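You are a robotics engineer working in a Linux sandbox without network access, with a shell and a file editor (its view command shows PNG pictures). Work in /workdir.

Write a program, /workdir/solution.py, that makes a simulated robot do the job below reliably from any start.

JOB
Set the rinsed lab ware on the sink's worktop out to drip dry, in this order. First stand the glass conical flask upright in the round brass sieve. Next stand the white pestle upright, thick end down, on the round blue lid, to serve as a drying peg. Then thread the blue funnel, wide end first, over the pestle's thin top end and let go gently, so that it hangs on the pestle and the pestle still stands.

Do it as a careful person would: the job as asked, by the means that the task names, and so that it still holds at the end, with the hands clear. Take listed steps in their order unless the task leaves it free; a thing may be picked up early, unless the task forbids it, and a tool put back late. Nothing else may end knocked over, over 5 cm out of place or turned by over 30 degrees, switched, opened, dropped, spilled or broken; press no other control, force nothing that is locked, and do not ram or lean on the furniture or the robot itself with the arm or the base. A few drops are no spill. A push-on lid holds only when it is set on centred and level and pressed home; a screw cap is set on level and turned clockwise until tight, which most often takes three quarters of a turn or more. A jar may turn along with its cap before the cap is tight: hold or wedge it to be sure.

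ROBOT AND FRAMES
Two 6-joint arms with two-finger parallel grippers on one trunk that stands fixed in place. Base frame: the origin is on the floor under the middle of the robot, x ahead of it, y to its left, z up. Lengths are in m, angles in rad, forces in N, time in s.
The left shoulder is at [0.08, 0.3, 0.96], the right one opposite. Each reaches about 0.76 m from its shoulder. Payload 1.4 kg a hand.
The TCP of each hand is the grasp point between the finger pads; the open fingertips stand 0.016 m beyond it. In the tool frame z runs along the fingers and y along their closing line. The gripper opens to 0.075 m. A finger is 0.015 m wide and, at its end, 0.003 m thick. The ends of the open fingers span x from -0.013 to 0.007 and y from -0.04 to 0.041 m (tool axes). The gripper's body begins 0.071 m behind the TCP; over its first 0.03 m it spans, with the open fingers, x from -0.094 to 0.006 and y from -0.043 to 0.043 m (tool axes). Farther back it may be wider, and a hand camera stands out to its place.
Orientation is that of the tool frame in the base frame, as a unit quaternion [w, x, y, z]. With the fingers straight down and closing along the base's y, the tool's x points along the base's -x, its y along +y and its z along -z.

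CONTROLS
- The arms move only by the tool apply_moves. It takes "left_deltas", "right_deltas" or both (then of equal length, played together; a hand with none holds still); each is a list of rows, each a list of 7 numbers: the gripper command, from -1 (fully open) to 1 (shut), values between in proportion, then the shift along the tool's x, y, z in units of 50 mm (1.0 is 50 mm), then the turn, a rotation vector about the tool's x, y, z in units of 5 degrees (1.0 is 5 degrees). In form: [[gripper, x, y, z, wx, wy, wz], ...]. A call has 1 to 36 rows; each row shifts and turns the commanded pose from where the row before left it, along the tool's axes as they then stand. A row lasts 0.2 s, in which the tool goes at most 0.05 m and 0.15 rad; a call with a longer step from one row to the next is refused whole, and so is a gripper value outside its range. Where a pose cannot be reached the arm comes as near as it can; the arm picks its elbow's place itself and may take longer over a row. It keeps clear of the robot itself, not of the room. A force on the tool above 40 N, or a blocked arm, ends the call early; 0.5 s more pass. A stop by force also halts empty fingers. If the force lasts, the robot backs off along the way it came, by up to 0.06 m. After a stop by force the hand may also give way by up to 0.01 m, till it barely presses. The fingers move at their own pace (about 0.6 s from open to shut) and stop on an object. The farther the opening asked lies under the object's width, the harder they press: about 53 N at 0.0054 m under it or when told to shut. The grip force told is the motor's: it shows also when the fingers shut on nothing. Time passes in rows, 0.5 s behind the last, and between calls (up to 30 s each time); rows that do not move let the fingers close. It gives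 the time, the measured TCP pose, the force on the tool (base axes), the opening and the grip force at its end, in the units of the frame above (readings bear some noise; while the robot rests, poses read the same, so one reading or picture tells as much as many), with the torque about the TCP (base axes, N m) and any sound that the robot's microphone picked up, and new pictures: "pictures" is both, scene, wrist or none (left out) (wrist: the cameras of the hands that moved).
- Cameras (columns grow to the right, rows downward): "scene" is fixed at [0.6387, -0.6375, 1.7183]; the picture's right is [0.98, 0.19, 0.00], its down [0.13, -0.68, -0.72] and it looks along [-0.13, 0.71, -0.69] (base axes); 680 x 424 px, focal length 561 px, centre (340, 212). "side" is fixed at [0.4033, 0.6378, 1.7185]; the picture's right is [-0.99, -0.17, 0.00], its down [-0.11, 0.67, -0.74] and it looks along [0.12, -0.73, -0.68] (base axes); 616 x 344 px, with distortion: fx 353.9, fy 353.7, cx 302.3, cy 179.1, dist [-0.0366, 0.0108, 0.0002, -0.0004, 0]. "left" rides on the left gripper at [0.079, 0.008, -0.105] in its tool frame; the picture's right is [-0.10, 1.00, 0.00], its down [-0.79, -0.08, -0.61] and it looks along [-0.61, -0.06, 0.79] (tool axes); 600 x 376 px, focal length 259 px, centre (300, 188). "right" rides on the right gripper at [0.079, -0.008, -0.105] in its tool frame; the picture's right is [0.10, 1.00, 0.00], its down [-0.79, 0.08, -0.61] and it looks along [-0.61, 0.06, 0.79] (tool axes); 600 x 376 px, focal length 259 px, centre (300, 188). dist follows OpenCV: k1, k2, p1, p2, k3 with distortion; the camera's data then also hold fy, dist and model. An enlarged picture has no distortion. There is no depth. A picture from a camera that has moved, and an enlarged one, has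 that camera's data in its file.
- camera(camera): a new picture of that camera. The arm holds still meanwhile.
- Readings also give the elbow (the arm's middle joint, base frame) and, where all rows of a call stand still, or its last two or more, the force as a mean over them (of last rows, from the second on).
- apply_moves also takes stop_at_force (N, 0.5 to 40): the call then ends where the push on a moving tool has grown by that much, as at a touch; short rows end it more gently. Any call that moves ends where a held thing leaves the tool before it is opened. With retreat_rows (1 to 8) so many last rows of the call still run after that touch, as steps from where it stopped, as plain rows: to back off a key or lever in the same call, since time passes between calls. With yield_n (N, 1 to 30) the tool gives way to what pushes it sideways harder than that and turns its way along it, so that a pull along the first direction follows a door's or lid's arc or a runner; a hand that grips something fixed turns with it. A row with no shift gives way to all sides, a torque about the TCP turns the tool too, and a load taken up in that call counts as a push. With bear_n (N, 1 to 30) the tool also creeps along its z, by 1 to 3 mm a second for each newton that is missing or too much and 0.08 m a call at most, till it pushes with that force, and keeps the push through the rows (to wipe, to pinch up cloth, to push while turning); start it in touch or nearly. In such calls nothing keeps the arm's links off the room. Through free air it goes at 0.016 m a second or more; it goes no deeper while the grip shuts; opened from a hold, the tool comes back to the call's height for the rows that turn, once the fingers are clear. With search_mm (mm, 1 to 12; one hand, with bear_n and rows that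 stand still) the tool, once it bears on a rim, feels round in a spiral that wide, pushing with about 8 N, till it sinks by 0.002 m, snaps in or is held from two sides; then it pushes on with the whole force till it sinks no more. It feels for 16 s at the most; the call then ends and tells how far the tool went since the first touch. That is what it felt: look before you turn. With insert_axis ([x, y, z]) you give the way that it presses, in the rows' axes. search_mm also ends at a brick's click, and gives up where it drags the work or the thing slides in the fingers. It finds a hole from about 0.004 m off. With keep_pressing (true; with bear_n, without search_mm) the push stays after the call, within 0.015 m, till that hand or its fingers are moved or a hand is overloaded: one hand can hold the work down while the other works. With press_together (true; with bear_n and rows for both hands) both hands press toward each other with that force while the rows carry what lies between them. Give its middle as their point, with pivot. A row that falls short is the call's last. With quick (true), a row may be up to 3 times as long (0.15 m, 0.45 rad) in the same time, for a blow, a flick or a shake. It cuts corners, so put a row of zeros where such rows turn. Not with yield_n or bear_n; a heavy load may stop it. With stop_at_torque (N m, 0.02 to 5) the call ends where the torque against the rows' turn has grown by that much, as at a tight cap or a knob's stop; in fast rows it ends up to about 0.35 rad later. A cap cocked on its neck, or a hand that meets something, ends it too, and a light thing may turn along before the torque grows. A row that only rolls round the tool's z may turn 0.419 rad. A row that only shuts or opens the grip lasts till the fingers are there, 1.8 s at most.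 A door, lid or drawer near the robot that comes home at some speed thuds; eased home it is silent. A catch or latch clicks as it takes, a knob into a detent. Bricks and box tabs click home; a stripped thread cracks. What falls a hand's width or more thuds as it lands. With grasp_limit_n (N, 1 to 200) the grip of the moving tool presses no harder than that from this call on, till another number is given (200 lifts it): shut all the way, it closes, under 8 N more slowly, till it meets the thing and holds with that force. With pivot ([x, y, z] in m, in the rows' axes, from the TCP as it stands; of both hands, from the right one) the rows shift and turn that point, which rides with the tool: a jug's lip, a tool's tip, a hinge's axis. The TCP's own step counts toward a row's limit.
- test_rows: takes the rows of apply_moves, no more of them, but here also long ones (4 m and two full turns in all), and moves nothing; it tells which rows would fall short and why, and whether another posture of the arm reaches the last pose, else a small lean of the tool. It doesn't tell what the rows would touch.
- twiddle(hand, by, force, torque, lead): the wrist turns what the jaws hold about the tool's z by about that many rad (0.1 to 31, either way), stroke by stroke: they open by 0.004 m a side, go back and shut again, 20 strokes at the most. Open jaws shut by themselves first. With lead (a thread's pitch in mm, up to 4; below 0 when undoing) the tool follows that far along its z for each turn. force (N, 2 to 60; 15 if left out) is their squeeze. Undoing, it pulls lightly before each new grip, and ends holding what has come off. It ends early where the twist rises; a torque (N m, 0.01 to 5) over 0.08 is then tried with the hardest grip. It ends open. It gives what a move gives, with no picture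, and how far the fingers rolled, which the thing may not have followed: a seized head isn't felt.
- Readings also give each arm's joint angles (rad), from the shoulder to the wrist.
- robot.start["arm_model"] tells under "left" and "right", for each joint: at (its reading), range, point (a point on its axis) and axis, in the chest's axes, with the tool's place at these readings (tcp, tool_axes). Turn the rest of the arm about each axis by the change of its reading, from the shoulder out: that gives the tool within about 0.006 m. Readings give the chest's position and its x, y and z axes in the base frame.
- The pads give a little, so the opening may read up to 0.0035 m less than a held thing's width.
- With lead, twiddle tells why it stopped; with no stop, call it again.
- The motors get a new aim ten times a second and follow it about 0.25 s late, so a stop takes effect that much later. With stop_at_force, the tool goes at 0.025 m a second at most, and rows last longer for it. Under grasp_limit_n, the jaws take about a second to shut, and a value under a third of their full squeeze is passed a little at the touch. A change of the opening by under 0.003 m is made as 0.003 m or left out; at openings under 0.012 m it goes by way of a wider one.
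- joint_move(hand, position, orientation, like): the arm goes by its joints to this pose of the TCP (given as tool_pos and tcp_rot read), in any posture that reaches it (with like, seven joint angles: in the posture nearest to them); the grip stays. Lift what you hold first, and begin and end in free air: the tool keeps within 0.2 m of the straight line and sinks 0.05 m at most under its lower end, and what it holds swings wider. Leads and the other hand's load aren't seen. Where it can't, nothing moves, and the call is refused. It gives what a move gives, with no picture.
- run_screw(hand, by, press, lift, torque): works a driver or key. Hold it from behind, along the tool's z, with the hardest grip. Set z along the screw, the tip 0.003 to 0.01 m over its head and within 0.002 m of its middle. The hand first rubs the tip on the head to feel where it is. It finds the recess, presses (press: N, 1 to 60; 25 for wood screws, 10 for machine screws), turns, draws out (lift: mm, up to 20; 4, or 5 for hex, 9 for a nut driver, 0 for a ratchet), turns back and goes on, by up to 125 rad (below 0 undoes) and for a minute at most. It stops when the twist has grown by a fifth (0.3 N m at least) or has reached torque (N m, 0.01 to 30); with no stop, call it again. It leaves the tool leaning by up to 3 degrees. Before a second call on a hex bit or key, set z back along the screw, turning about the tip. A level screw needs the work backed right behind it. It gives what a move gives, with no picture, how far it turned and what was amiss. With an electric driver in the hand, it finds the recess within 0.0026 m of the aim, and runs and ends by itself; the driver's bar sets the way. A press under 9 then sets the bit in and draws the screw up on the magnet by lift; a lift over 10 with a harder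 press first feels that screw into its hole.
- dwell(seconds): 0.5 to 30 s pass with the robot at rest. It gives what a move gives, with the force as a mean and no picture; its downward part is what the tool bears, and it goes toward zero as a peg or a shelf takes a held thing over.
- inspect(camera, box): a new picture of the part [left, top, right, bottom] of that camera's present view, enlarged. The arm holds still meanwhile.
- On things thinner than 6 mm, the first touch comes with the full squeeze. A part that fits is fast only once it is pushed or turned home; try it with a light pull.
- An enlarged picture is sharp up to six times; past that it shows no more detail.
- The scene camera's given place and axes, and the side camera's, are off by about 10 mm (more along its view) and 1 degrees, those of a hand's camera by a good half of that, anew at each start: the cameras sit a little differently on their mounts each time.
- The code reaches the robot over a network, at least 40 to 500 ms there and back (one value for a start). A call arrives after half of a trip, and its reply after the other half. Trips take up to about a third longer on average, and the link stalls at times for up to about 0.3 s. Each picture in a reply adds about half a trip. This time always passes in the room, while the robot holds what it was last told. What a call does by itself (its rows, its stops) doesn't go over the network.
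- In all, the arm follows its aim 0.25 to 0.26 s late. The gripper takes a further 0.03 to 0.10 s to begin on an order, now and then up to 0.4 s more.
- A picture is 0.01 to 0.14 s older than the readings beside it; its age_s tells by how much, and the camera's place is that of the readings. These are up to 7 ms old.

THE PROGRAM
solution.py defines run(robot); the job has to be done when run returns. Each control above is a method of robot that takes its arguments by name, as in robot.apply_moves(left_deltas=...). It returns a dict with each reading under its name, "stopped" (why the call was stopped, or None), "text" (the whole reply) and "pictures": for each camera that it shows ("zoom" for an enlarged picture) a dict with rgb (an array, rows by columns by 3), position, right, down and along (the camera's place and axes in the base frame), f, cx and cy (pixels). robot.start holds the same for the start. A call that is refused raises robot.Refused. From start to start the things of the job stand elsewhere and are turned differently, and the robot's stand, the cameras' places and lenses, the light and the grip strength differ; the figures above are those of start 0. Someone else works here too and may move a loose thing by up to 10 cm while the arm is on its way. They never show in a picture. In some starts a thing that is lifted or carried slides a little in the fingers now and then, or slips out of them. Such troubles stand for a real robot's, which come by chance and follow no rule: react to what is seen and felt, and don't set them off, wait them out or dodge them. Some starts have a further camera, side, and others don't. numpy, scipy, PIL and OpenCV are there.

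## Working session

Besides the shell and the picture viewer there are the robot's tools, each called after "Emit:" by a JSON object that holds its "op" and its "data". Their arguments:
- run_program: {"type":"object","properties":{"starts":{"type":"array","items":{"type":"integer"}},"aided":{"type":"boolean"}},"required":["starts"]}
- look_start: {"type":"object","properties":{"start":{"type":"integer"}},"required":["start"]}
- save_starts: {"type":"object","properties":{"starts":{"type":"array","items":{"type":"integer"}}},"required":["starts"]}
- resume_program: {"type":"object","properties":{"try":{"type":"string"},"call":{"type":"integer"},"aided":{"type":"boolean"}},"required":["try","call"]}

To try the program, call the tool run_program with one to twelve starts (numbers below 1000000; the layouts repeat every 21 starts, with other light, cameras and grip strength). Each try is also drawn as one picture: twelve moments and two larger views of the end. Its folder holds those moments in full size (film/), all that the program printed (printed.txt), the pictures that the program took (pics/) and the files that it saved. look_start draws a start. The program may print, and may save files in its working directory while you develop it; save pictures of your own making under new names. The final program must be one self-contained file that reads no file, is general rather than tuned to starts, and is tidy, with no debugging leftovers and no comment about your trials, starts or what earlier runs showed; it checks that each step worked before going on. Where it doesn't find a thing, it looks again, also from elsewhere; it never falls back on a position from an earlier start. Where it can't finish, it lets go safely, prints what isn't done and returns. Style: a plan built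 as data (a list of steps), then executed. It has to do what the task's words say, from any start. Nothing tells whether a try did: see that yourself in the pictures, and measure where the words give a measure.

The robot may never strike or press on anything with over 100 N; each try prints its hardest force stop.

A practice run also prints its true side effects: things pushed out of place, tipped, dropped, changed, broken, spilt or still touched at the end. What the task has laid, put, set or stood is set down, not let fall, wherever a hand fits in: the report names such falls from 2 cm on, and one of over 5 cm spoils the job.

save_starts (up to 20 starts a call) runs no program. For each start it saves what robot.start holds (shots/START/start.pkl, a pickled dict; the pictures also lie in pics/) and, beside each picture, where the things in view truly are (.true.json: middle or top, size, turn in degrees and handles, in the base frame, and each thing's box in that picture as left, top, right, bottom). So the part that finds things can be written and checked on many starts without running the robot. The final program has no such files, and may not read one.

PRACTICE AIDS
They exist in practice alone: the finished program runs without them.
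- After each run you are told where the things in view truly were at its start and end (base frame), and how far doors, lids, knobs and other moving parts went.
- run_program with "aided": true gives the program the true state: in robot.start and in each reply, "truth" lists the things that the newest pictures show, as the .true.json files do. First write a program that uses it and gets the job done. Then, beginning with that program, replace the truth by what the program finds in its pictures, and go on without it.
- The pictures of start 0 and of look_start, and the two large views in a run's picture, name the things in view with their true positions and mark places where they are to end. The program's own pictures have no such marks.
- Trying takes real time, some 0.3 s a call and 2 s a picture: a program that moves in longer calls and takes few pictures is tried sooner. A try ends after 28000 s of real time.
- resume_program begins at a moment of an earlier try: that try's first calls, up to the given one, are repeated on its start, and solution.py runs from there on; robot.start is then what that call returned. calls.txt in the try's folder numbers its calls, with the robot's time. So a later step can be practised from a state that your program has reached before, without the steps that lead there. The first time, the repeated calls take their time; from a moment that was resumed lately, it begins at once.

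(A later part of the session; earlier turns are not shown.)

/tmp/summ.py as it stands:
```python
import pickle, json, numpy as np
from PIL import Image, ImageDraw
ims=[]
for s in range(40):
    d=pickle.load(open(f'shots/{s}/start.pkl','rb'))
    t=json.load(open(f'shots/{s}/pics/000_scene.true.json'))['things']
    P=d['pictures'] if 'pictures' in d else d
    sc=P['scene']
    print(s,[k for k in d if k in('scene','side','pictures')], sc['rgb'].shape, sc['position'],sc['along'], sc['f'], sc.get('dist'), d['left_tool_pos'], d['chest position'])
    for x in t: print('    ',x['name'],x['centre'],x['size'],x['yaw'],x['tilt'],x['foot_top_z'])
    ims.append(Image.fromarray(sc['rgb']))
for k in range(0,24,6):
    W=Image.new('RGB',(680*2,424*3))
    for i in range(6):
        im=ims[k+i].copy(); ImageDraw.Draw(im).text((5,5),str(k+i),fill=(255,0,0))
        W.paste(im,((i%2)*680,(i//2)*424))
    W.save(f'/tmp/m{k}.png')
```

```bash
cd /workdir; sed -i "s/for x in t: print.*/for x in t: print('    ',{k:v for k,v in x.items() if k!='box'} if 'size' not in x else (x['name'],x['centre'],x['size'],x['yaw'],x['tilt'],x['foot_top_z']))/; s/\[k for k in d if k in('scene','side','pictures')\]/list(P)/" /tmp/summ.py; python3 /tmp/summ.py > /tmp/summ.txt; head -170 /tmp/summ.txt
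```

```text
0 ['scene', 'right', 'left', 'side'] (424, 680, 3) [ 0.6387 -0.6375  1.7183] [-0.1348  0.7123 -0.6888] 560.8 None [0.3068, 0.3011, 0.8855] [0.0, -0.0, 0.9601]
     ('conical flask', [0.734, 0.037, 0.982], [0.084, 0.084, 0.145], 56.0, 0, [0.91, 1.055])
     ('test sieve', [0.552, 0.2, 0.935], [0.2, 0.2, 0.05], -180.0, 0, [0.91, 0.96])
     ('porcelain pestle', [0.714, -0.201, 0.97], [0.036, 0.036, 0.12], -6.0, 0, [0.91, 1.03])
     ('quicklime tub lid', [0.5, 0.006, 0.916], [0.135, 0.135, 0.012], 175.0, 0, [0.91, 0.922])
     ('funnel', [0.666, -0.101, 0.972], [0.135, 0.115, 0.125], -5.0, 0, [0.91, 1.035])
1 ['scene', 'right', 'left', 'side'] (424, 680, 3) [0.1536 0.6687 1.6215] [ 0.4277 -0.6539 -0.6241] 398.0 None [0.3063, 0.302, 0.8857] [0.0, -0.0, 0.96]
     ('conical flask', [0.773, 0.002, 0.982], [0.084, 0.084, 0.145], -46.0, 0, [0.91, 1.055])
     ('test sieve', [0.628, 0.234, 0.937], [0.2, 0.2, 0.05], -96.0, 1, [0.91, 0.963])
     ('porcelain pestle', [0.636, -0.119, 0.97], [0.036, 0.036, 0.12], 56.0, 0, [0.91, 1.03])
     ('quicklime tub lid', [0.515, 0.021, 0.916], [0.135, 0.135, 0.012], 174.0, 0, [0.91, 0.922])
     ('funnel', [0.508, -0.172, 0.972], [0.135, 0.115, 0.125], -73.0, 0, [0.91, 1.035])
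2 ['scene', 'right', 'left', 'side'] (424, 680, 3) [1.0592 0.6378 1.7429] [-0.487  -0.5199 -0.7018] 405.7 None [0.3047, 0.301, 0.8845] [-0.0, -0.0001, 0.9601]
     ('conical flask', [0.742, 0.029, 0.982], [0.084, 0.084, 0.145], -90.0, 0, [0.91, 1.055])
     ('test sieve', [0.697, 0.371, 0.935], [0.2, 0.2, 0.05], 61.0, 0, [0.91, 0.96])
     ('porcelain pestle', [0.474, 0.012, 0.97], [0.036, 0.036, 0.12], -159.0, 0, [0.91, 1.03])
     ('quicklime tub lid', [0.544, 0.219, 0.916], [0.135, 0.135, 0.012], 135.0, 0, [0.91, 0.922])
     ('funnel', [0.4, 0.132, 0.972], [0.135, 0.115, 0.125], 144.0, 0, [0.91, 1.035])
     ('lime remover bottle', [0.686, -0.177, 1.045], [0.111, 0.058, 0.27], 135.0, 0, [0.91, 1.18])
     {'name': 'lime remover bottle trigger', 'centre': [0.712, -0.203, 1.135], 'handles': [[0.717, -0.208, 1.13]], 'moves': 'turns', 'axis': [0.71, 0.71, 0.0], 'pivot': [0.709, -0.2, 1.158], 'now': -0.0, 'shut_open': [0.0, 20.0]}
     {'name': 'cupboard door', 'centre': [0.493, 0.3, 0.515], 'handles': [[0.596, 0.469, 0.756]], 'moves': 'turns', 'axis': [0.0, 0.0, 1.0], 'pivot': [0.318, 0.137, 0.514], 'now': 0.0, 'shut_open': [0.0, 94.0]}
3 ['scene', 'right', 'left', 'side'] (424, 680, 3) [0.0831 0.5879 2.1205] [ 0.3572 -0.4244 -0.832 ] 551.0 None [0.3086, 0.3019, 0.8857] [0.0, -0.0, 0.9601]
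     ('conical flask', [0.773, 0.102, 0.982], [0.084, 0.084, 0.145], 68.0, 0, [0.91, 1.055])
     ('test sieve', [0.572, 0.192, 0.937], [0.2, 0.2, 0.05], -95.0, 1, [0.91, 0.963])
     ('porcelain pestle', [0.731, -0.077, 0.97], [0.036, 0.036, 0.12], -95.0, 0, [0.91, 1.03])
     ('quicklime tub lid', [0.593, -0.03, 0.916], [0.135, 0.135, 0.012], -180.0, 0, [0.91, 0.922])
     ('funnel', [0.568, -0.208, 0.972], [0.135, 0.115, 0.125], 44.0, 0, [0.91, 1.035])
4 ['scene', 'right', 'left', 'side'] (424, 680, 3) [0.8807 0.6443 1.5729] [-0.3715 -0.7502 -0.5471] 489.5 None [0.3972, 0.2983, 0.8857] [0.0, 0.0001, 0.9599]
     ('conical flask', [0.752, -0.21, 0.982], [0.084, 0.084, 0.145], 36.0, 0, [0.91, 1.055])
     ('test sieve', [0.734, 0.115, 0.935], [0.2, 0.2, 0.05], 135.0, 0, [0.91, 0.96])
     ('porcelain pestle', [0.673, -0.175, 0.97], [0.036, 0.036, 0.12], -132.0, 0, [0.91, 1.03])
     ('quicklime tub lid', [0.607, -0.013, 0.916], [0.135, 0.135, 0.012], 135.0, 0, [0.91, 0.922])
     ('funnel', [0.526, -0.2, 0.972], [0.135, 0.115, 0.125], -163.0, 0, [0.91, 1.035])
     ('lime remover bottle', [0.748, -0.409, 1.045], [0.111, 0.058, 0.27], 135.0, 0, [0.91, 1.18])
5 ['scene', 'right', 'left', 'side'] (424, 680, 3) [0.6876 0.7582 1.6825] [-0.1263 -0.7361 -0.665 ] 439.9 None [0.3983, 0.3002, 0.8846] [-0.0001, 0.0, 0.9598]
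     ('conical flask', [0.807, 0.125, 0.982], [0.084, 0.084, 0.145], -48.0, 0, [0.91, 1.055])
     ('test sieve', [0.618, 0.28, 0.937], [0.2, 0.2, 0.05], 2.0, 1, [0.91, 0.963])
     ('porcelain pestle', [0.792, -0.116, 0.97], [0.036, 0.036, 0.12], 104.0, 0, [0.91, 1.03])
     ('quicklime tub lid', [0.628, 0.081, 0.916], [0.135, 0.135, 0.012], 178.0, 0, [0.91, 0.922])
     ('funnel', [0.604, -0.086, 0.972], [0.135, 0.115, 0.125], -171.0, 0, [0.91, 1.035])
6 ['scene', 'right', 'left', 'side'] (424, 680, 3) [0.7674 0.6148 1.6793] [-0.2451 -0.7391 -0.6275] 471.5 None [0.3968, 0.3009, 0.8849] [0.0, 0.0, 0.96]
     ('conical flask', [0.747, -0.075, 0.982], [0.084, 0.084, 0.145], 46.0, 0, [0.91, 1.055])
     ('test sieve', [0.697, 0.131, 0.937], [0.2, 0.2, 0.05], 53.0, 1, [0.91, 0.964])
     ('porcelain pestle', [0.561, -0.272, 0.97], [0.036, 0.036, 0.12], -47.0, 0, [0.91, 1.03])
     ('quicklime tub lid', [0.545, -0.022, 0.916], [0.135, 0.135, 0.012], 135.0, 0, [0.91, 0.922])
     ('funnel', [0.433, -0.131, 0.972], [0.135, 0.115, 0.125], -62.0, 0, [0.91, 1.035])
     ('lime remover bottle', [0.686, -0.418, 1.045], [0.111, 0.058, 0.27], 135.0, 0, [0.91, 1.18])
7 ['scene', 'right', 'left', 'side'] (424, 680, 3) [ 0.7216 -0.3117  1.9195] [-0.309   0.6032 -0.7353] 582.5 None [0.2362, 0.4629, 1.0345] [0.0, 0.0, 0.9598]
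     ('conical flask', [0.618, 0.399, 0.982], [0.084, 0.084, 0.145], 11.0, 0, [0.91, 1.055])
     ('test sieve', [0.449, 0.567, 0.935], [0.2, 0.2, 0.05], -75.0, 0, [0.91, 0.96])
     ('porcelain pestle', [0.602, 0.224, 0.97], [0.036, 0.036, 0.12], -93.0, 0, [0.91, 1.03])
     ('quicklime tub lid', [0.377, 0.323, 0.916], [0.135, 0.135, 0.012], 160.0, 0, [0.91, 0.922])
     ('funnel', [0.395, 0.154, 0.972], [0.135, 0.115, 0.125], 12.0, 0, [0.91, 1.035])
8 ['scene', 'right', 'left', 'side'] (424, 680, 3) [0.1783 0.5585 1.7154] [ 0.38   -0.5733 -0.7259] 379.0 None [0.3083, 0.3022, 0.8849] [0.0001, -0.0001, 0.9599]
     ('conical flask', [0.656, 0.071, 0.982], [0.084, 0.084, 0.145], -82.0, 0, [0.91, 1.055])
     ('test sieve', [0.512, 0.25, 0.935], [0.2, 0.2, 0.05], -180.0, 0, [0.91, 0.96])
     ('porcelain pestle', [0.662, -0.141, 0.97], [0.036, 0.036, 0.12], -52.0, 0, [0.91, 1.03])
     ('quicklime tub lid', [0.512, 0.07, 0.916], [0.135, 0.135, 0.012], -180.0, 0, [0.91, 0.922])
     ('funnel', [0.518, -0.147, 0.972], [0.135, 0.115, 0.125], 88.0, 0, [0.91, 1.035])
9 ['scene', 'right', 'left', 'side'] (424, 680, 3) [0.6755 0.5322 1.8112] [-0.0738 -0.659  -0.7486] 515.6 None [0.3984, 0.2996, 0.8846] [-0.0001, 0.0001, 0.96]
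     ('conical flask', [0.789, -0.137, 0.982], [0.084, 0.084, 0.145], -117.0, 0, [0.91, 1.055])
     ('test sieve', [0.757, 0.141, 0.935], [0.2, 0.2, 0.05], -53.0, 0, [0.91, 0.96])
     ('porcelain pestle', [0.646, -0.233, 0.97], [0.036, 0.036, 0.12], -64.0, 0, [0.91, 1.03])
     ('quicklime tub lid', [0.606, -0.002, 0.916], [0.135, 0.135, 0.012], 135.0, 0, [0.91, 0.922])
     ('funnel', [0.464, -0.084, 0.972], [0.135, 0.115, 0.125], -59.0, 0, [0.91, 1.035])
     ('lime remover bottle', [0.748, -0.398, 1.045], [0.111, 0.058, 0.27], 135.0, 0, [0.91, 1.18])
10 ['scene', 'right', 'left', 'side'] (424, 680, 3) [1.0696 0.7692 1.6462] [-0.4669 -0.6248 -0.6258] 487.6 None [0.3064, 0.3024, 0.8851] [-0.0001, 0.0001, 0.9599]
     ('conical flask', [0.831, 0.216, 0.982], [0.084, 0.084, 0.145], 99.0, 0, [0.91, 1.055])
     ('test sieve', [0.721, 0.396, 0.937], [0.2, 0.2, 0.05], 135.0, 1, [0.91, 0.963])
     ('porcelain pestle', [0.747, 0.096, 0.97], [0.036, 0.036, 0.12], 139.0, 0, [0.91, 1.03])
     ('quicklime tub lid', [0.561, 0.25, 0.916], [0.135, 0.135, 0.012], -128.0, 0, [0.91, 0.922])
     ('funnel', [0.512, 0.034, 0.972], [0.135, 0.115, 0.125], 123.0, 0, [0.91, 1.035])
     ('lime remover bottle', [0.736, -0.128, 1.045], [0.111, 0.058, 0.27], 135.0, 0, [0.91, 1.18])
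     {'name': 'cupboard door', 'centre': [0.493, 0.3, 0.515], 'handles': [[0.596, 0.469, 0.756]], 'moves': 'turns', 'axis': [0.0, 0.0, 1.0], 'pivot': [0.318, 0.137, 0.514], 'now': 0.0, 'shut_open': [0.0, 94.0]}
11 ['scene', 'right', 'left', 'side'] (424, 680, 3) [0.2038 0.425  1.8276] [ 0.3755 -0.5041 -0.7778] 486.1 None [0.3065, 0.3023, 0.8853] [-0.0001, 0.0, 0.9599]
     ('conical flask', [0.706, -0.014, 0.982], [0.084, 0.084, 0.145], 3.0, 0, [0.91, 1.055])
     ('test sieve', [0.545, 0.2, 0.935], [0.2, 0.2, 0.05], -180.0, 0, [0.91, 0.96])
     ('porcelain pestle', [0.75, -0.097, 0.97], [0.036, 0.036, 0.12], -176.0, 0, [0.91, 1.03])
     ('quicklime tub lid', [0.526, -0.024, 0.916], [0.135, 0.135, 0.012], 95.0, 0, [0.91, 0.922])
     ('funnel', [0.635, -0.193, 0.972], [0.135, 0.115, 0.125], -98.0, 0, [0.91, 1.035])
12 ['scene', 'right', 'left', 'side'] (424, 680, 3) [1.1055 0.4376 1.6467] [-0.5096 -0.566  -0.6481] 416.5 None [0.3985, 0.2996, 0.8858] [-0.0001, 0.0001, 0.96]
     ('conical flask', [0.828, -0.218, 0.982], [0.084, 0.084, 0.145], 117.0, 0, [0.91, 1.055])
     ('test sieve', [0.76, 0.094, 0.935], [0.2, 0.2, 0.05], 89.0, 0, [0.91, 0.96])
     ('porcelain pestle', [0.599, -0.257, 0.97], [0.036, 0.036, 0.12], -158.0, 0, [0.91, 1.03])
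     ('quicklime tub lid', [0.541, -0.05, 0.916], [0.135, 0.135, 0.012], -33.0, 0, [0.91, 0.922])
     ('funnel', [0.467, -0.197, 0.972], [0.135, 0.115, 0.125], 135.0, 0, [0.91, 1.035])
13 ['scene', 'right', 'left', 'side'] (424, 680, 3) [0.898  1.0901 2.1031] [-0.2118 -0.6327 -0.7448] 582.5 None [0.2378, 0.4632, 1.0342] [0.0, -0.0, 0.96]
     ('conical flask', [0.775, 0.184, 0.982], [0.084, 0.084, 0.145], -162.0, 0, [0.91, 1.055])
     ('test sieve', [0.716, 0.486, 0.935], [0.2, 0.2, 0.05], 135.0, 0, [0.91, 0.96])
     ('porcelain pestle', [0.618, 0.106, 0.97], [0.036, 0.036, 0.12], -143.0, 0, [0.91, 1.03])
     ('quicklime tub lid', [0.602, 0.319, 0.916], [0.135, 0.135, 0.012], -143.0, 0, [0.91, 0.922])
     ('funnel', [0.44, 0.248, 0.972], [0.135, 0.115, 0.125], -125.0, 0, [0.91, 1.035])
14 ['scene', 'right', 'left', 'side'] (424, 680, 3) [0.7019 0.9381 1.6964] [-0.1197 -0.7946 -0.5952] 531.6 None [0.3068, 0.3001, 0.8849] [-0.0002, 0.0001, 0.96]
     ('conical flask', [0.61, 0.085, 0.982], [0.084, 0.084, 0.145], 22.0, 0, [0.91, 1.055])
     ('test sieve', [0.702, 0.377, 0.935], [0.2, 0.2, 0.05], 12.0, 0, [0.91, 0.96])
     ('porcelain pestle', [0.542, -0.017, 0.97], [0.036, 0.036, 0.12], 153.0, 0, [0.91, 1.03])
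     ('quicklime tub lid', [0.521, 0.234, 0.916], [0.135, 0.135, 0.012], 34.0, 0, [0.91, 0.922])
     ('funnel', [0.41, 0.099, 0.972], [0.135, 0.115, 0.125], 135.0, 0, [0.91, 1.035])
     ('lime remover bottle', [0.672, -0.191, 1.045], [0.111, 0.058, 0.27], 135.0, 0, [0.91, 1.18])
     {'name': 'lime remover bottle trigger', 'centre': [0.698, -0.217, 1.135], 'handles': [[0.703, -0.222, 1.13]], 'moves': 'turns', 'axis': [0.71, 0.71, 0.0], 'pivot': [0.695, -0.214, 1.158], 'now': -0.0, 'shut_open': [0.0, 20.0]}
     {'name': 'cupboard door', 'centre': [0.493, 0.3, 0.515], 'handles': [[0.596, 0.469, 0.756]], 'moves': 'turns', 'axis': [0.0, 0.0, 1.0], 'pivot': [0.318, 0.137, 0.514], 'now': 0.0, 'shut_open': [0.0, 94.0]}
15 ['scene', 'right', 'left', 'side'] (424, 680, 3) [0.0147 0.5314 1.8743] [ 0.5128 -0.3651 -0.777 ] 519.0 None [0.306, 0.2986, 0.8846] [-0.0, 0.0002, 0.96]
     ('conical flask', [0.647, 0.163, 0.982], [0.084, 0.084, 0.145], -48.0, 0, [0.91, 1.055])
     ('test sieve', [0.709, 0.413, 0.937], [0.2, 0.2, 0.05], -135.0, 1, [0.91, 0.963])
     ('porcelain pestle', [0.631, 0.04, 0.97], [0.036, 0.036, 0.12], 48.0, 0, [0.91, 1.03])
     ('quicklime tub lid', [0.525, 0.281, 0.916], [0.135, 0.135, 0.012], 135.0, 0, [0.91, 0.922])
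     ('funnel', [0.452, 0.065, 0.972], [0.135, 0.115, 0.125], -93.0, 0, [0.91, 1.035])
     ('lime remover bottle', [0.666, -0.115, 1.045], [0.111, 0.058, 0.27], 135.0, 0, [0.91, 1.18])
     {'name': 'cupboard door', 'centre': [0.493, 0.3, 0.515], 'handles': [[0.596, 0.469, 0.756]], 'moves': 'turns', 'axis': [0.0, 0.0, 1.0], 'pivot': [0.318, 0.137, 0.514], 'now': 0.0, 'shut_open': [0.0, 94.0]}
     {'name': 'lime remover bottle trigger', 'centre': [0.692, -0.141, 1.135], 'handles': [[0.697, -0.146, 1.13]], 'moves': 'turns', 'axis': [0.71, 0.71, 0.0], 'pivot': [0.689, -0.138, 1.158], 'now': -0.0, 'shut_open': [0.0, 20.0]}
16 ['scene', 'right', 'left', 'side'] (424, 680, 3) [ 0.5491 -0.8049  1.5553] [-0.0633  0.845  -0.531 ] 582.5 None [0.3071, 0.3016, 0.8844] [-0.0002, -0.0, 0.96]
     ('conical flask', [0.694, 0.032, 0.982], [0.084, 0.084, 0.145], -10.0, 0, [0.91, 1.055])
     ('test sieve', [0.519, 0.1, 0.935], [0.2, 0.2, 0.05], -180.0, 0, [0.91, 0.96])
     ('porcelain pestle', [0.653, -0.19, 0.97], [0.036, 0.036, 0.12], 78.0, 0, [0.91, 1.03])
     ('quicklime tub lid', [0.519, -0.08, 0.916], [0.135, 0.135, 0.012], -180.0, 0, [0.91, 0.922])
     ('funnel', [0.503, -0.277, 0.972], [0.135, 0.115, 0.125], 20.0, 0, [0.91, 1.035])
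17 ['scene', 'right', 'left', 'side'] (424, 680, 3) [ 0.1079 -0.4204  1.8041] [ 0.4969  0.4089 -0.7655] 527.0 None [0.3972, 0.3006, 0.8851] [0.0003, 0.0, 0.9601]
     ('conical flask', [0.781, -0.223, 0.982], [0.084, 0.084, 0.145], 44.0, 0, [0.91, 1.055])
     ('test sieve', [0.755, 0.053, 0.937], [0.2, 0.2, 0.05], 40.0, 1, [0.91, 0.963])
     ('porcelain pestle', [0.554, -0.248, 0.97], [0.036, 0.036, 0.12], 54.0, 0, [0.91, 1.03])
     ('quicklime tub lid', [0.586, -0.063, 0.916], [0.135, 0.135, 0.012], 135.0, 0, [0.91, 0.922])
     ('funnel', [0.437, -0.172, 0.972], [0.135, 0.115, 0.125], -92.0, 0, [0.91, 1.035])
18 ['scene', 'right', 'left', 'side'] (424, 680, 3) [ 0.1628 -0.5884  1.6702] [ 0.3393  0.6216 -0.706 ] 412.9 None [0.3058, 0.3001, 0.8851] [0.0001, 0.0001, 0.9599]
     ('conical flask', [0.752, 0.172, 0.982], [0.084, 0.084, 0.145], 172.0, 0, [0.91, 1.055])
     ('test sieve', [0.512, 0.207, 0.935], [0.2, 0.2, 0.05], -88.0, 0, [0.91, 0.96])
     ('porcelain pestle', [0.747, -0.075, 0.97], [0.036, 0.036, 0.12], -135.0, 0, [0.91, 1.03])
     ('quicklime tub lid', [0.539, 0.02, 0.916], [0.135, 0.135, 0.012], -180.0, 0, [0.91, 0.922])
     ('funnel', [0.516, -0.155, 0.972], [0.135, 0.115, 0.125], 172.0, 0, [0.91, 1.035])
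19 ['scene', 'right', 'left', 'side'] (424, 680, 3) [ 0.2769 -0.4318  1.8571] [ 0.3053  0.484  -0.8201] 582.5 None [0.304, 0.2983, 0.8905] [0.0001, -0.0, 0.9602]
     ('conical flask', [0.784, 0.025, 0.982], [0.084, 0.084, 0.145], 75.0, 0, [0.91, 1.055])
     ('test sieve', [0.57, 0.193, 0.937], [0.2, 0.2, 0.05], -97.0, 1, [0.91, 0.963])
     ('porcelain pestle', [0.777, -0.129, 0.97], [0.036, 0.036, 0.12], -123.0, 0, [0.91, 1.03])
     ('quicklime tub lid', [0.573, -0.03, 0.916], [0.135, 0.135, 0.012], -180.0, 0, [0.91, 0.922])
     ('funnel', [0.661, -0.227, 0.972], [0.135, 0.115, 0.125], -172.0, 0, [0.91, 1.035])
20 ['scene', 'right', 'left', 'side'] (424, 680, 3) [1.215  0.7944 2.0501] [-0.4886 -0.4825 -0.7269] 545.7 None [0.3062, 0.2982, 0.885] [0.0002, 0.0001, 0.96]
     ('conical flask', [0.805, 0.15, 0.982], [0.084, 0.084, 0.145], 113.0, 0, [0.91, 1.055])
     ('test sieve', [0.749, 0.352, 0.937], [0.2, 0.2, 0.05], -127.0, 1, [0.91, 0.963])
     ('porcelain pestle', [0.517, -0.054, 0.97], [0.036, 0.036, 0.12], -177.0, 0, [0.91, 1.03])
     ('quicklime tub lid', [0.546, 0.256, 0.916], [0.135, 0.135, 0.012], 131.0, 0, [0.91, 0.922])
     ('funnel', [0.448, 0.058, 0.972], [0.135, 0.115, 0.125], -23.0, 0, [0.91, 1.035])
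     ('lime remover bottle', [0.682, -0.181, 1.045], [0.111, 0.058, 0.27], 135.0, 0, [0.91, 1.18])
     {'name': 'lime remover bottle trigger', 'centre': [0.708, -0.207, 1.135], 'handles': [[0.713, -0.212, 1.13]], 'moves': 'turns', 'axis': [0.71, 0.71, 0.0], 'pivot': [0.705, -0.204, 1.158], 'now': -0.0, 'shut_open': [0.0, 20.0]}
     {'name': 'cupboard door', 'centre': [0.493, 0.3, 0.515], 'handles': [[0.596, 0.469, 0.756]], 'moves': 'turns', 'axis': [0.0, 0.0, 1.0], 'pivot': [0.318, 0.137, 0.514], 'now': 0.0, 'shut_open': [0.0, 94.0]}
21 ['scene', 'right', 'left', 'side'] (424, 680, 3) [ 0.0394 -0.5924  1.5619] [ 0.5088  0.6123 -0.6052] 415.6 None [0.307, 0.3011, 0.8852] [0.0001, -0.0001, 0.9599]
     ('conical flask', [0.734, 0.037, 0.982], [0.084, 0.084, 0.145], 56.0, 0, [0.91, 1.055])
     ('test sieve', [0.552, 0.2, 0.935], [0.2, 0.2, 0.05], -180.0, 0, [0.91, 0.96])
     ('porcelain pestle', [0.714, -0.201, 0.97], [0.036, 0.036, 0.12], -6.0, 0, [0.91, 1.03])
     ('quicklime tub lid', [0.5, 0.006, 0.916], [0.135, 0.135, 0.012], 175.0, 0, [0.91, 0.922])
     ('funnel', [0.666, -0.101, 0.972], [0.135, 0.115, 0.125], -5.0, 0, [0.91, 1.035])
22 ['scene', 'right', 'left', 'side'] (424, 680, 3) [ 0.9087 -0.5887  1.6945] [-0.3915  0.6802 -0.6196] 582.5 None [0.3061, 0.3006, 0.8859] [0.0002, 0.0, 0.96]
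     ('conical flask', [0.773, 0.002, 0.982], [0.084, 0.084, 0.145], -46.0, 0, [0.91, 1.055])
     ('test sieve', [0.628, 0.234, 0.937], [0.2, 0.2, 0.05], -96.0, 1, [0.91, 0.963])
     ('porcelain pestle', [0.636, -0.119, 0.97], [0.036, 0.036, 0.12], 56.0, 0, [0.91, 1.03])
     ('quicklime tub lid', [0.515, 0.021, 0.916], [0.135, 0.135, 0.012], 174.0, 0, [0.91, 0.922])
     ('funnel', [0.508, -0.172, 0.972], [0.135, 0.115, 0.125], -73.0, 0, [0.91, 1.035])
23 ['scene', 'right', 'left', 'side'] (424, 680, 3) [1.1446 0.4863 1.7706] [-0.5847 -0.3617 -0.7262] 395.0 None [0.306, 0.3025, 0.8854] [-0.0001, -0.0001, 0.9601]
     ('conical flask', [0.742, 0.029, 0.982], [0.084, 0.084, 0.145], -90.0, 0, [0.91, 1.055])
     ('test sieve', [0.697, 0.371, 0.935], [0.2, 0.2, 0.05], 61.0, 0, [0.91, 0.96])
     ('porcelain pestle', [0.474, 0.012, 0.97], [0.036, 0.036, 0.12], -159.0, 0, [0.91, 1.03])
     ('quicklime tub lid', [0.544, 0.219, 0.916], [0.135, 0.135, 0.012], 135.0, 0, [0.91, 0.922])
     ('funnel', [0.4, 0.132, 0.972], [0.135, 0.115, 0.125], 144.0, 0, [0.91, 1.035])
     ('lime remover bottle', [0.686, -0.177, 1.045], [0.111, 0.058, 0.27], 135.0, 0, [0.91, 1.18])
     {'name': 'lime remover bottle trigger', 'centre': [0.712, -0.203, 1.135], 'handles': [[0.717, -0.208, 1.13]], 'moves': 'turns', 'axis': [0.71, 0.71, 0.0], 'pivot': [0.709, -0.2, 1.158], 'now': -0.0, 'shut_open': [0.0, 20.0]}
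     {'name': 'cupboard door', 'centre': [0.493, 0.3, 0.515], 'handles': [[0.596, 0.469, 0.756]], 'moves': 'turns', 'axis': [0.0, 0.0, 1.0], 'pivot': [0.318, 0.137, 0.514], 'now': 0.0, 'shut_open': [0.0, 94.0]}
24 ['scene', 'right', 'left', 'side'] (424, 680, 3) [0.0861 0.4658 1.7272] [ 0.4934 -0.4631 -0.7363] 379.2 None [0.3089, 0.2993, 0.8862] [-0.0, 0.0001, 0.9601]
     ('conical flask', [0.773, 0.102, 0.982], [0.084, 0.084, 0.145], 68.0, 0, [0.91, 1.055])
     ('test sieve', [0.572, 0.192, 0.937], [0.2, 0.2, 0.05], -95.0, 1, [0.91, 0.963])
     ('porcelain pestle', [0.731, -0.077, 0.97], [0.036, 0.036, 0.12], -95.0, 0, [0.91, 1.03])
     ('quicklime tub lid', [0.593, -0.03, 0.916], [0.135, 0.135, 0.012], -180.0, 0, [0.91, 0.922])
     ('funnel', [0.568, -0.208, 0.972], [0.135, 0.115, 0.125], 44.0, 0, [0.91, 1.035])
```

View /tmp/m0.png

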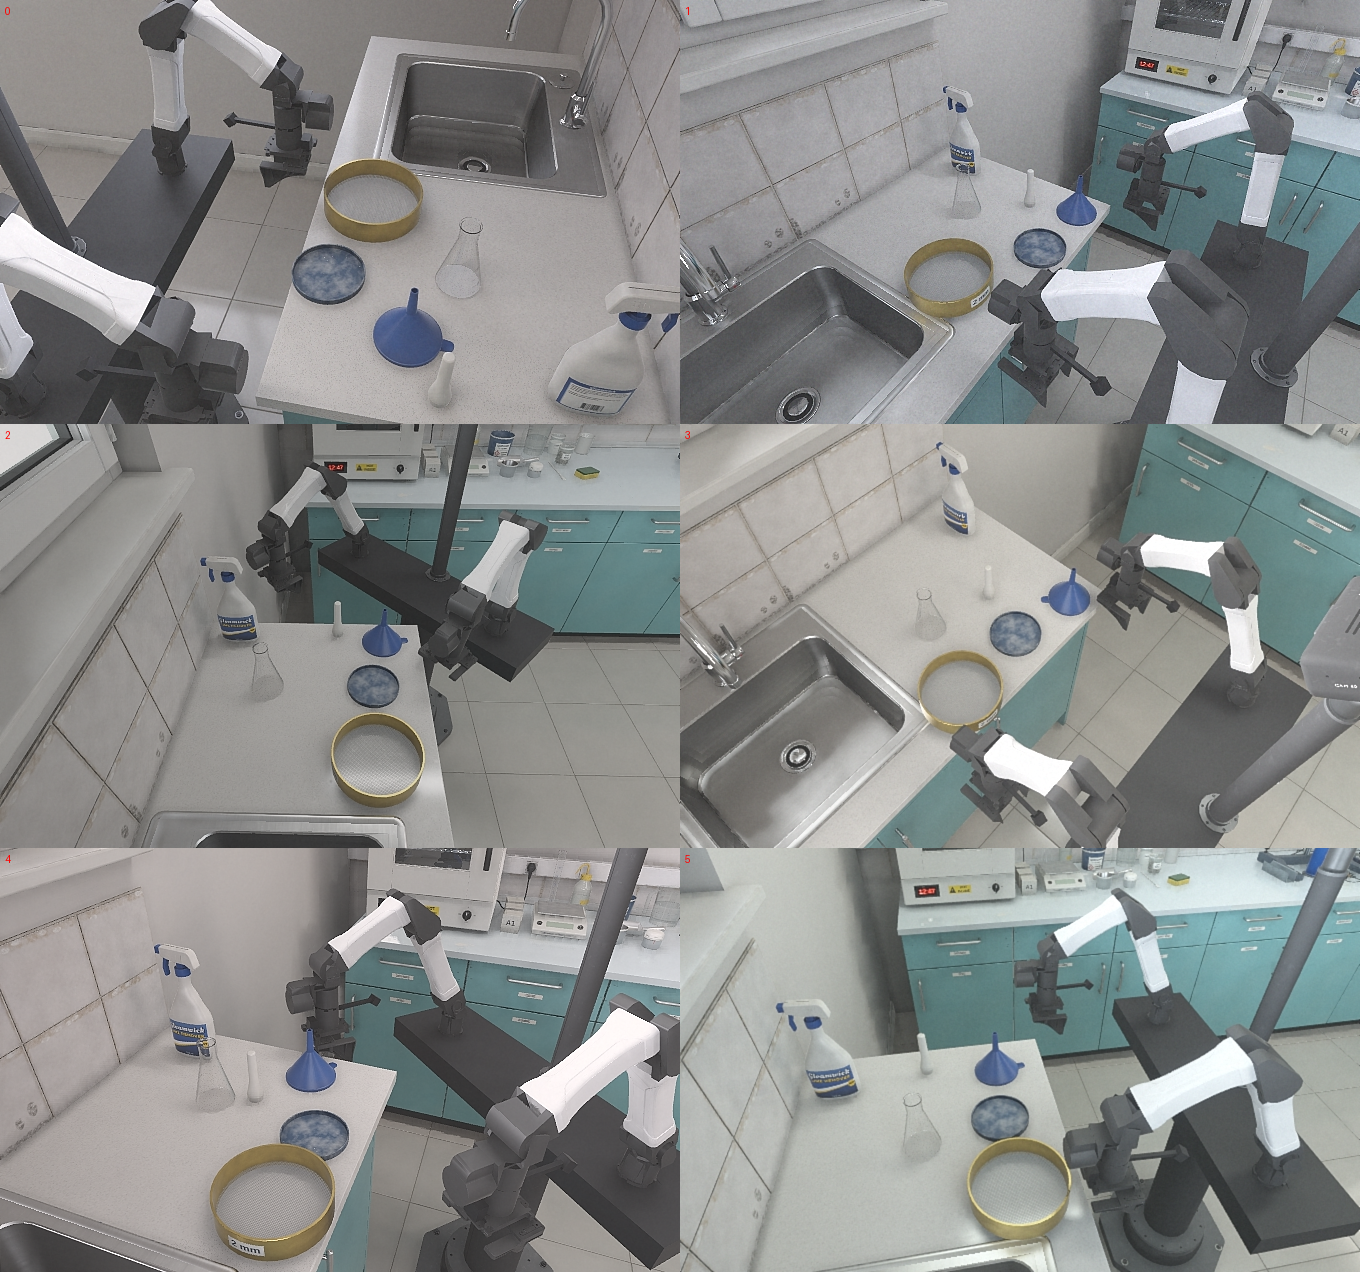

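View /tmp/m6.png

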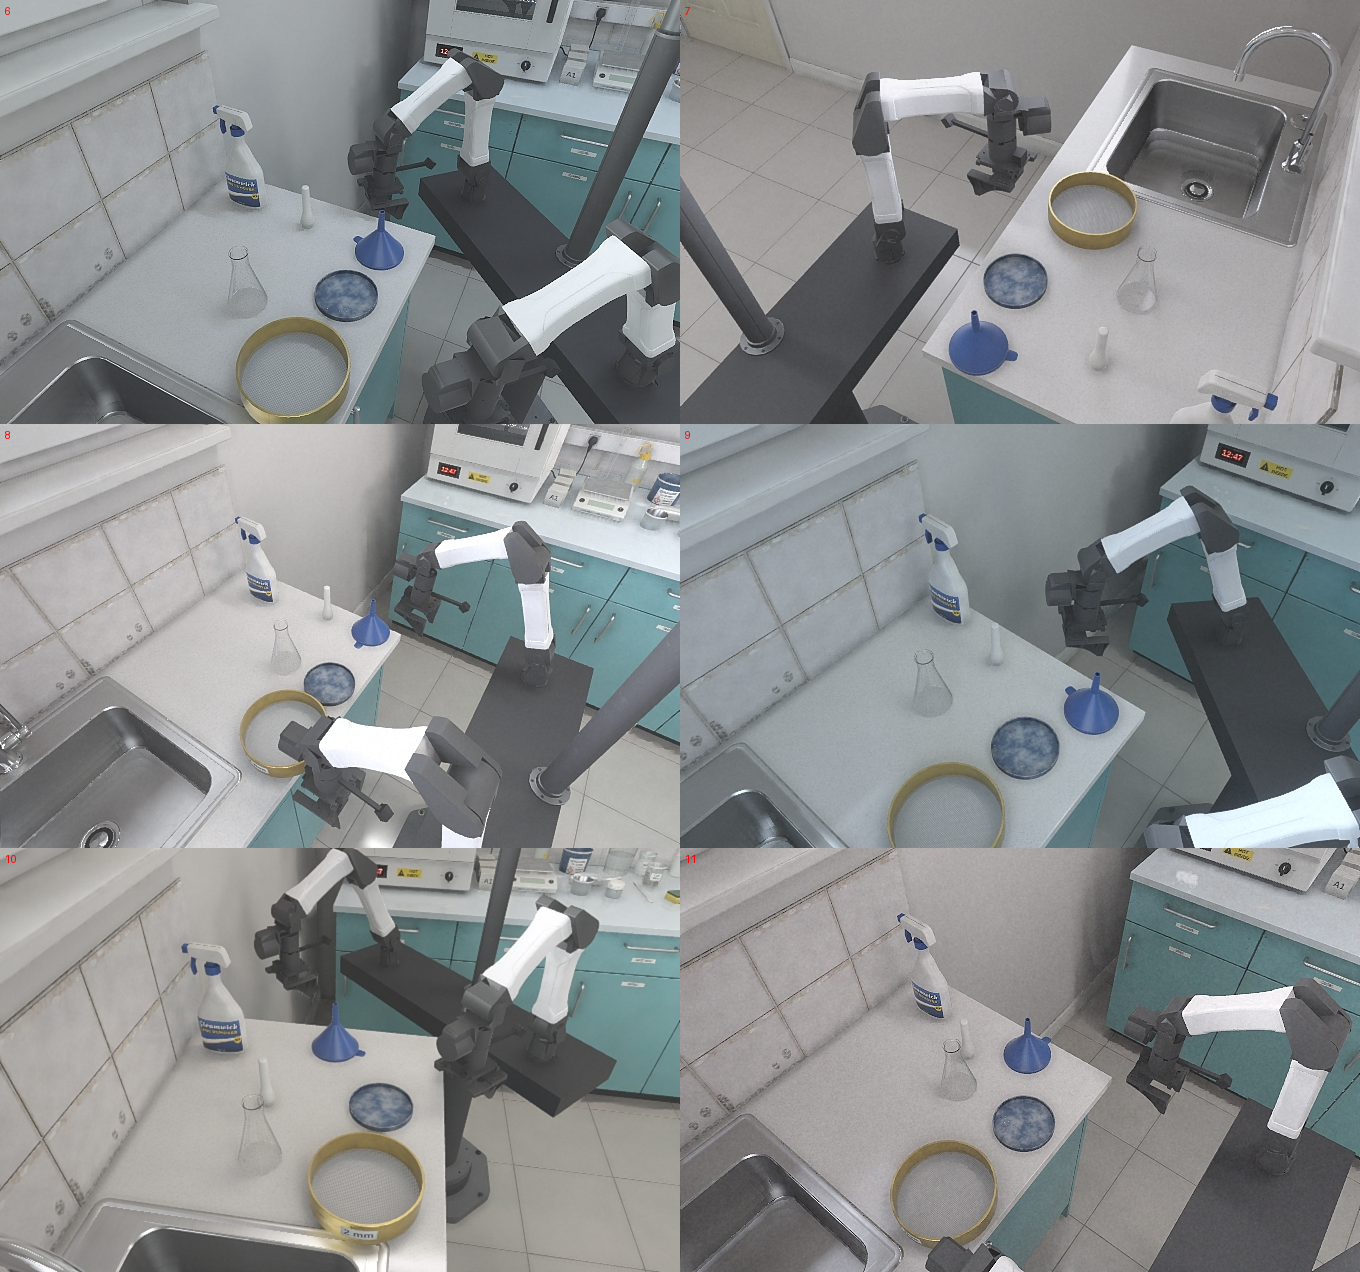

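View /tmp/m12.png

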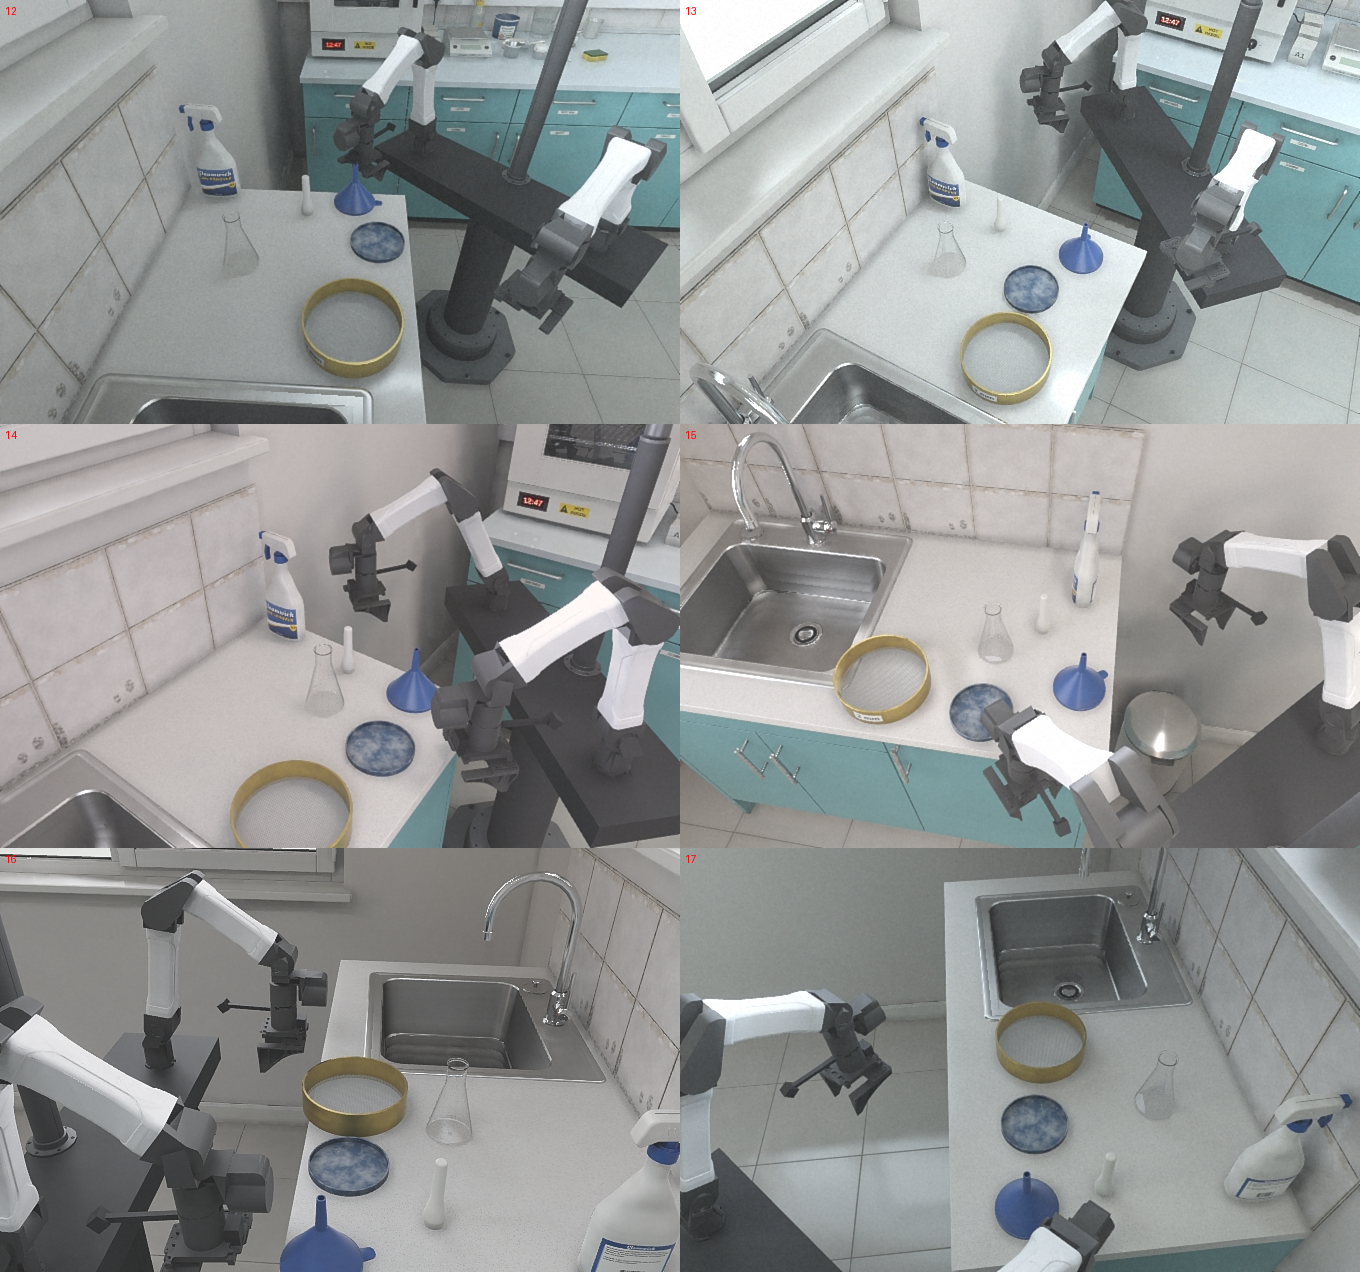

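```bash
cd /workdir; grep -E "^[0-9]" /tmp/summ.txt | tail -19 | cut -c1-170
```

```text
21 ['scene', 'right', 'left', 'side'] (424, 680, 3) [ 0.0394 -0.5924  1.5619] [ 0.5088  0.6123 -0.6052] 415.6 None [0.307, 0.3011, 0.8852] [0.0001, -0.0001, 0.9599]
22 ['scene', 'right', 'left', 'side'] (424, 680, 3) [ 0.9087 -0.5887  1.6945] [-0.3915  0.6802 -0.6196] 582.5 None [0.3061, 0.3006, 0.8859] [0.0002, 0.0, 0.96]
23 ['scene', 'right', 'left', 'side'] (424, 680, 3) [1.1446 0.4863 1.7706] [-0.5847 -0.3617 -0.7262] 395.0 None [0.306, 0.3025, 0.8854] [-0.0001, -0.0001, 0.9601]
24 ['scene', 'right', 'left', 'side'] (424, 680, 3) [0.0861 0.4658 1.7272] [ 0.4934 -0.4631 -0.7363] 379.2 None [0.3089, 0.2993, 0.8862] [-0.0, 0.0001, 0.9601]
25 ['scene', 'right', 'left', 'side'] (424, 680, 3) [ 0.1377 -0.5054  1.6911] [ 0.4728  0.5054 -0.7218] 431.1 None [0.3973, 0.298, 0.8856] [-0.0, 0.0001, 0.9601]
26 ['scene', 'right', 'left', 'side'] (424, 680, 3) [ 0.2009 -0.5185  1.7115] [ 0.3796  0.5558 -0.7396] 405.2 None [0.3984, 0.3028, 0.885] [0.0001, 0.0002, 0.96]
27 ['scene', 'right', 'left', 'side'] (424, 680, 3) [ 0.0512 -0.3192  1.8   ] [ 0.5566  0.3175 -0.7677] 536.5 None [0.3974, 0.299, 0.8851] [-0.0, 0.0001, 0.9599]
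28 ['scene', 'right', 'left', 'side'] (424, 680, 3) [ 0.5248 -0.6101  1.6908] [-0.1248  0.8453 -0.5196] 582.5 None [0.2378, 0.4614, 1.034] [0.0, -0.0001, 0.96]
29 ['scene', 'right', 'left', 'side'] (424, 680, 3) [ 0.1914 -0.4249  1.7896] [ 0.3089  0.482  -0.8199] 434.3 None [0.3083, 0.2996, 0.8847] [0.0002, 0.0, 0.96]
30 ['scene', 'right', 'left', 'side'] (424, 680, 3) [ 0.0877 -0.3752  1.7384] [ 0.5682  0.4198 -0.7077] 540.2 None [0.3984, 0.3028, 0.8848] [-0.0001, 0.0, 0.9599]
31 ['scene', 'right', 'left', 'side'] (424, 680, 3) [0.3909 0.9886 1.6248] [ 0.2235 -0.8292 -0.5124] 582.5 None [0.3071, 0.3019, 0.8851] [0.0002, 0.0, 0.96]
32 ['scene', 'right', 'left', 'side'] (424, 680, 3) [ 0.0099 -0.5579  1.5692] [ 0.5138  0.6131 -0.6001] 398.0 None [0.3061, 0.3021, 0.8852] [-0.0, -0.0001, 0.96]
33 ['scene', 'right', 'left', 'side'] (424, 680, 3) [ 0.2649 -0.4738  1.8382] [ 0.3679  0.474  -0.8   ] 543.6 None [0.3983, 0.3028, 0.8858] [-0.0, 0.0, 0.96]
34 ['scene', 'right', 'left', 'side'] (424, 680, 3) [0.7848 1.3012 1.9235] [-0.1334 -0.783  -0.6076] 582.5 None [0.2383, 0.4621, 1.0342] [-0.0001, 0.0, 0.9601]
35 ['scene', 'right', 'left', 'side'] (424, 680, 3) [0.9224 1.2366 1.7999] [-0.2629 -0.8081 -0.5271] 582.5 None [0.3074, 0.3016, 0.8851] [-0.0002, 0.0, 0.9601]
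36 ['scene', 'right', 'left', 'side'] (424, 680, 3) [0.973  0.8434 1.6556] [-0.4479 -0.6474 -0.6166] 462.4 None [0.3058, 0.3019, 0.885] [-0.0, 0.0, 0.96]
37 ['scene', 'right', 'left', 'side'] (424, 680, 3) [ 0.8147 -0.6479  1.684 ] [-0.3632  0.6741 -0.6432] 582.5 None [0.3069, 0.3007, 0.8847] [-0.0003, 0.0, 0.96]
38 ['scene', 'right', 'left', 'side'] (424, 680, 3) [-0.0289 -0.5776  2.0886] [ 0.4342  0.3952 -0.8095] 582.5 None [0.397, 0.3004, 0.8851] [0.0001, -0.0001, 0.9599]
39 ['scene', 'right', 'left', 'side'] (424, 680, 3) [ 0.7836 -0.7173  2.0982] [-0.187   0.6074 -0.7721] 582.5 None [0.306, 0.3, 0.8848] [0.0001, 0.0002, 0.9599]
```

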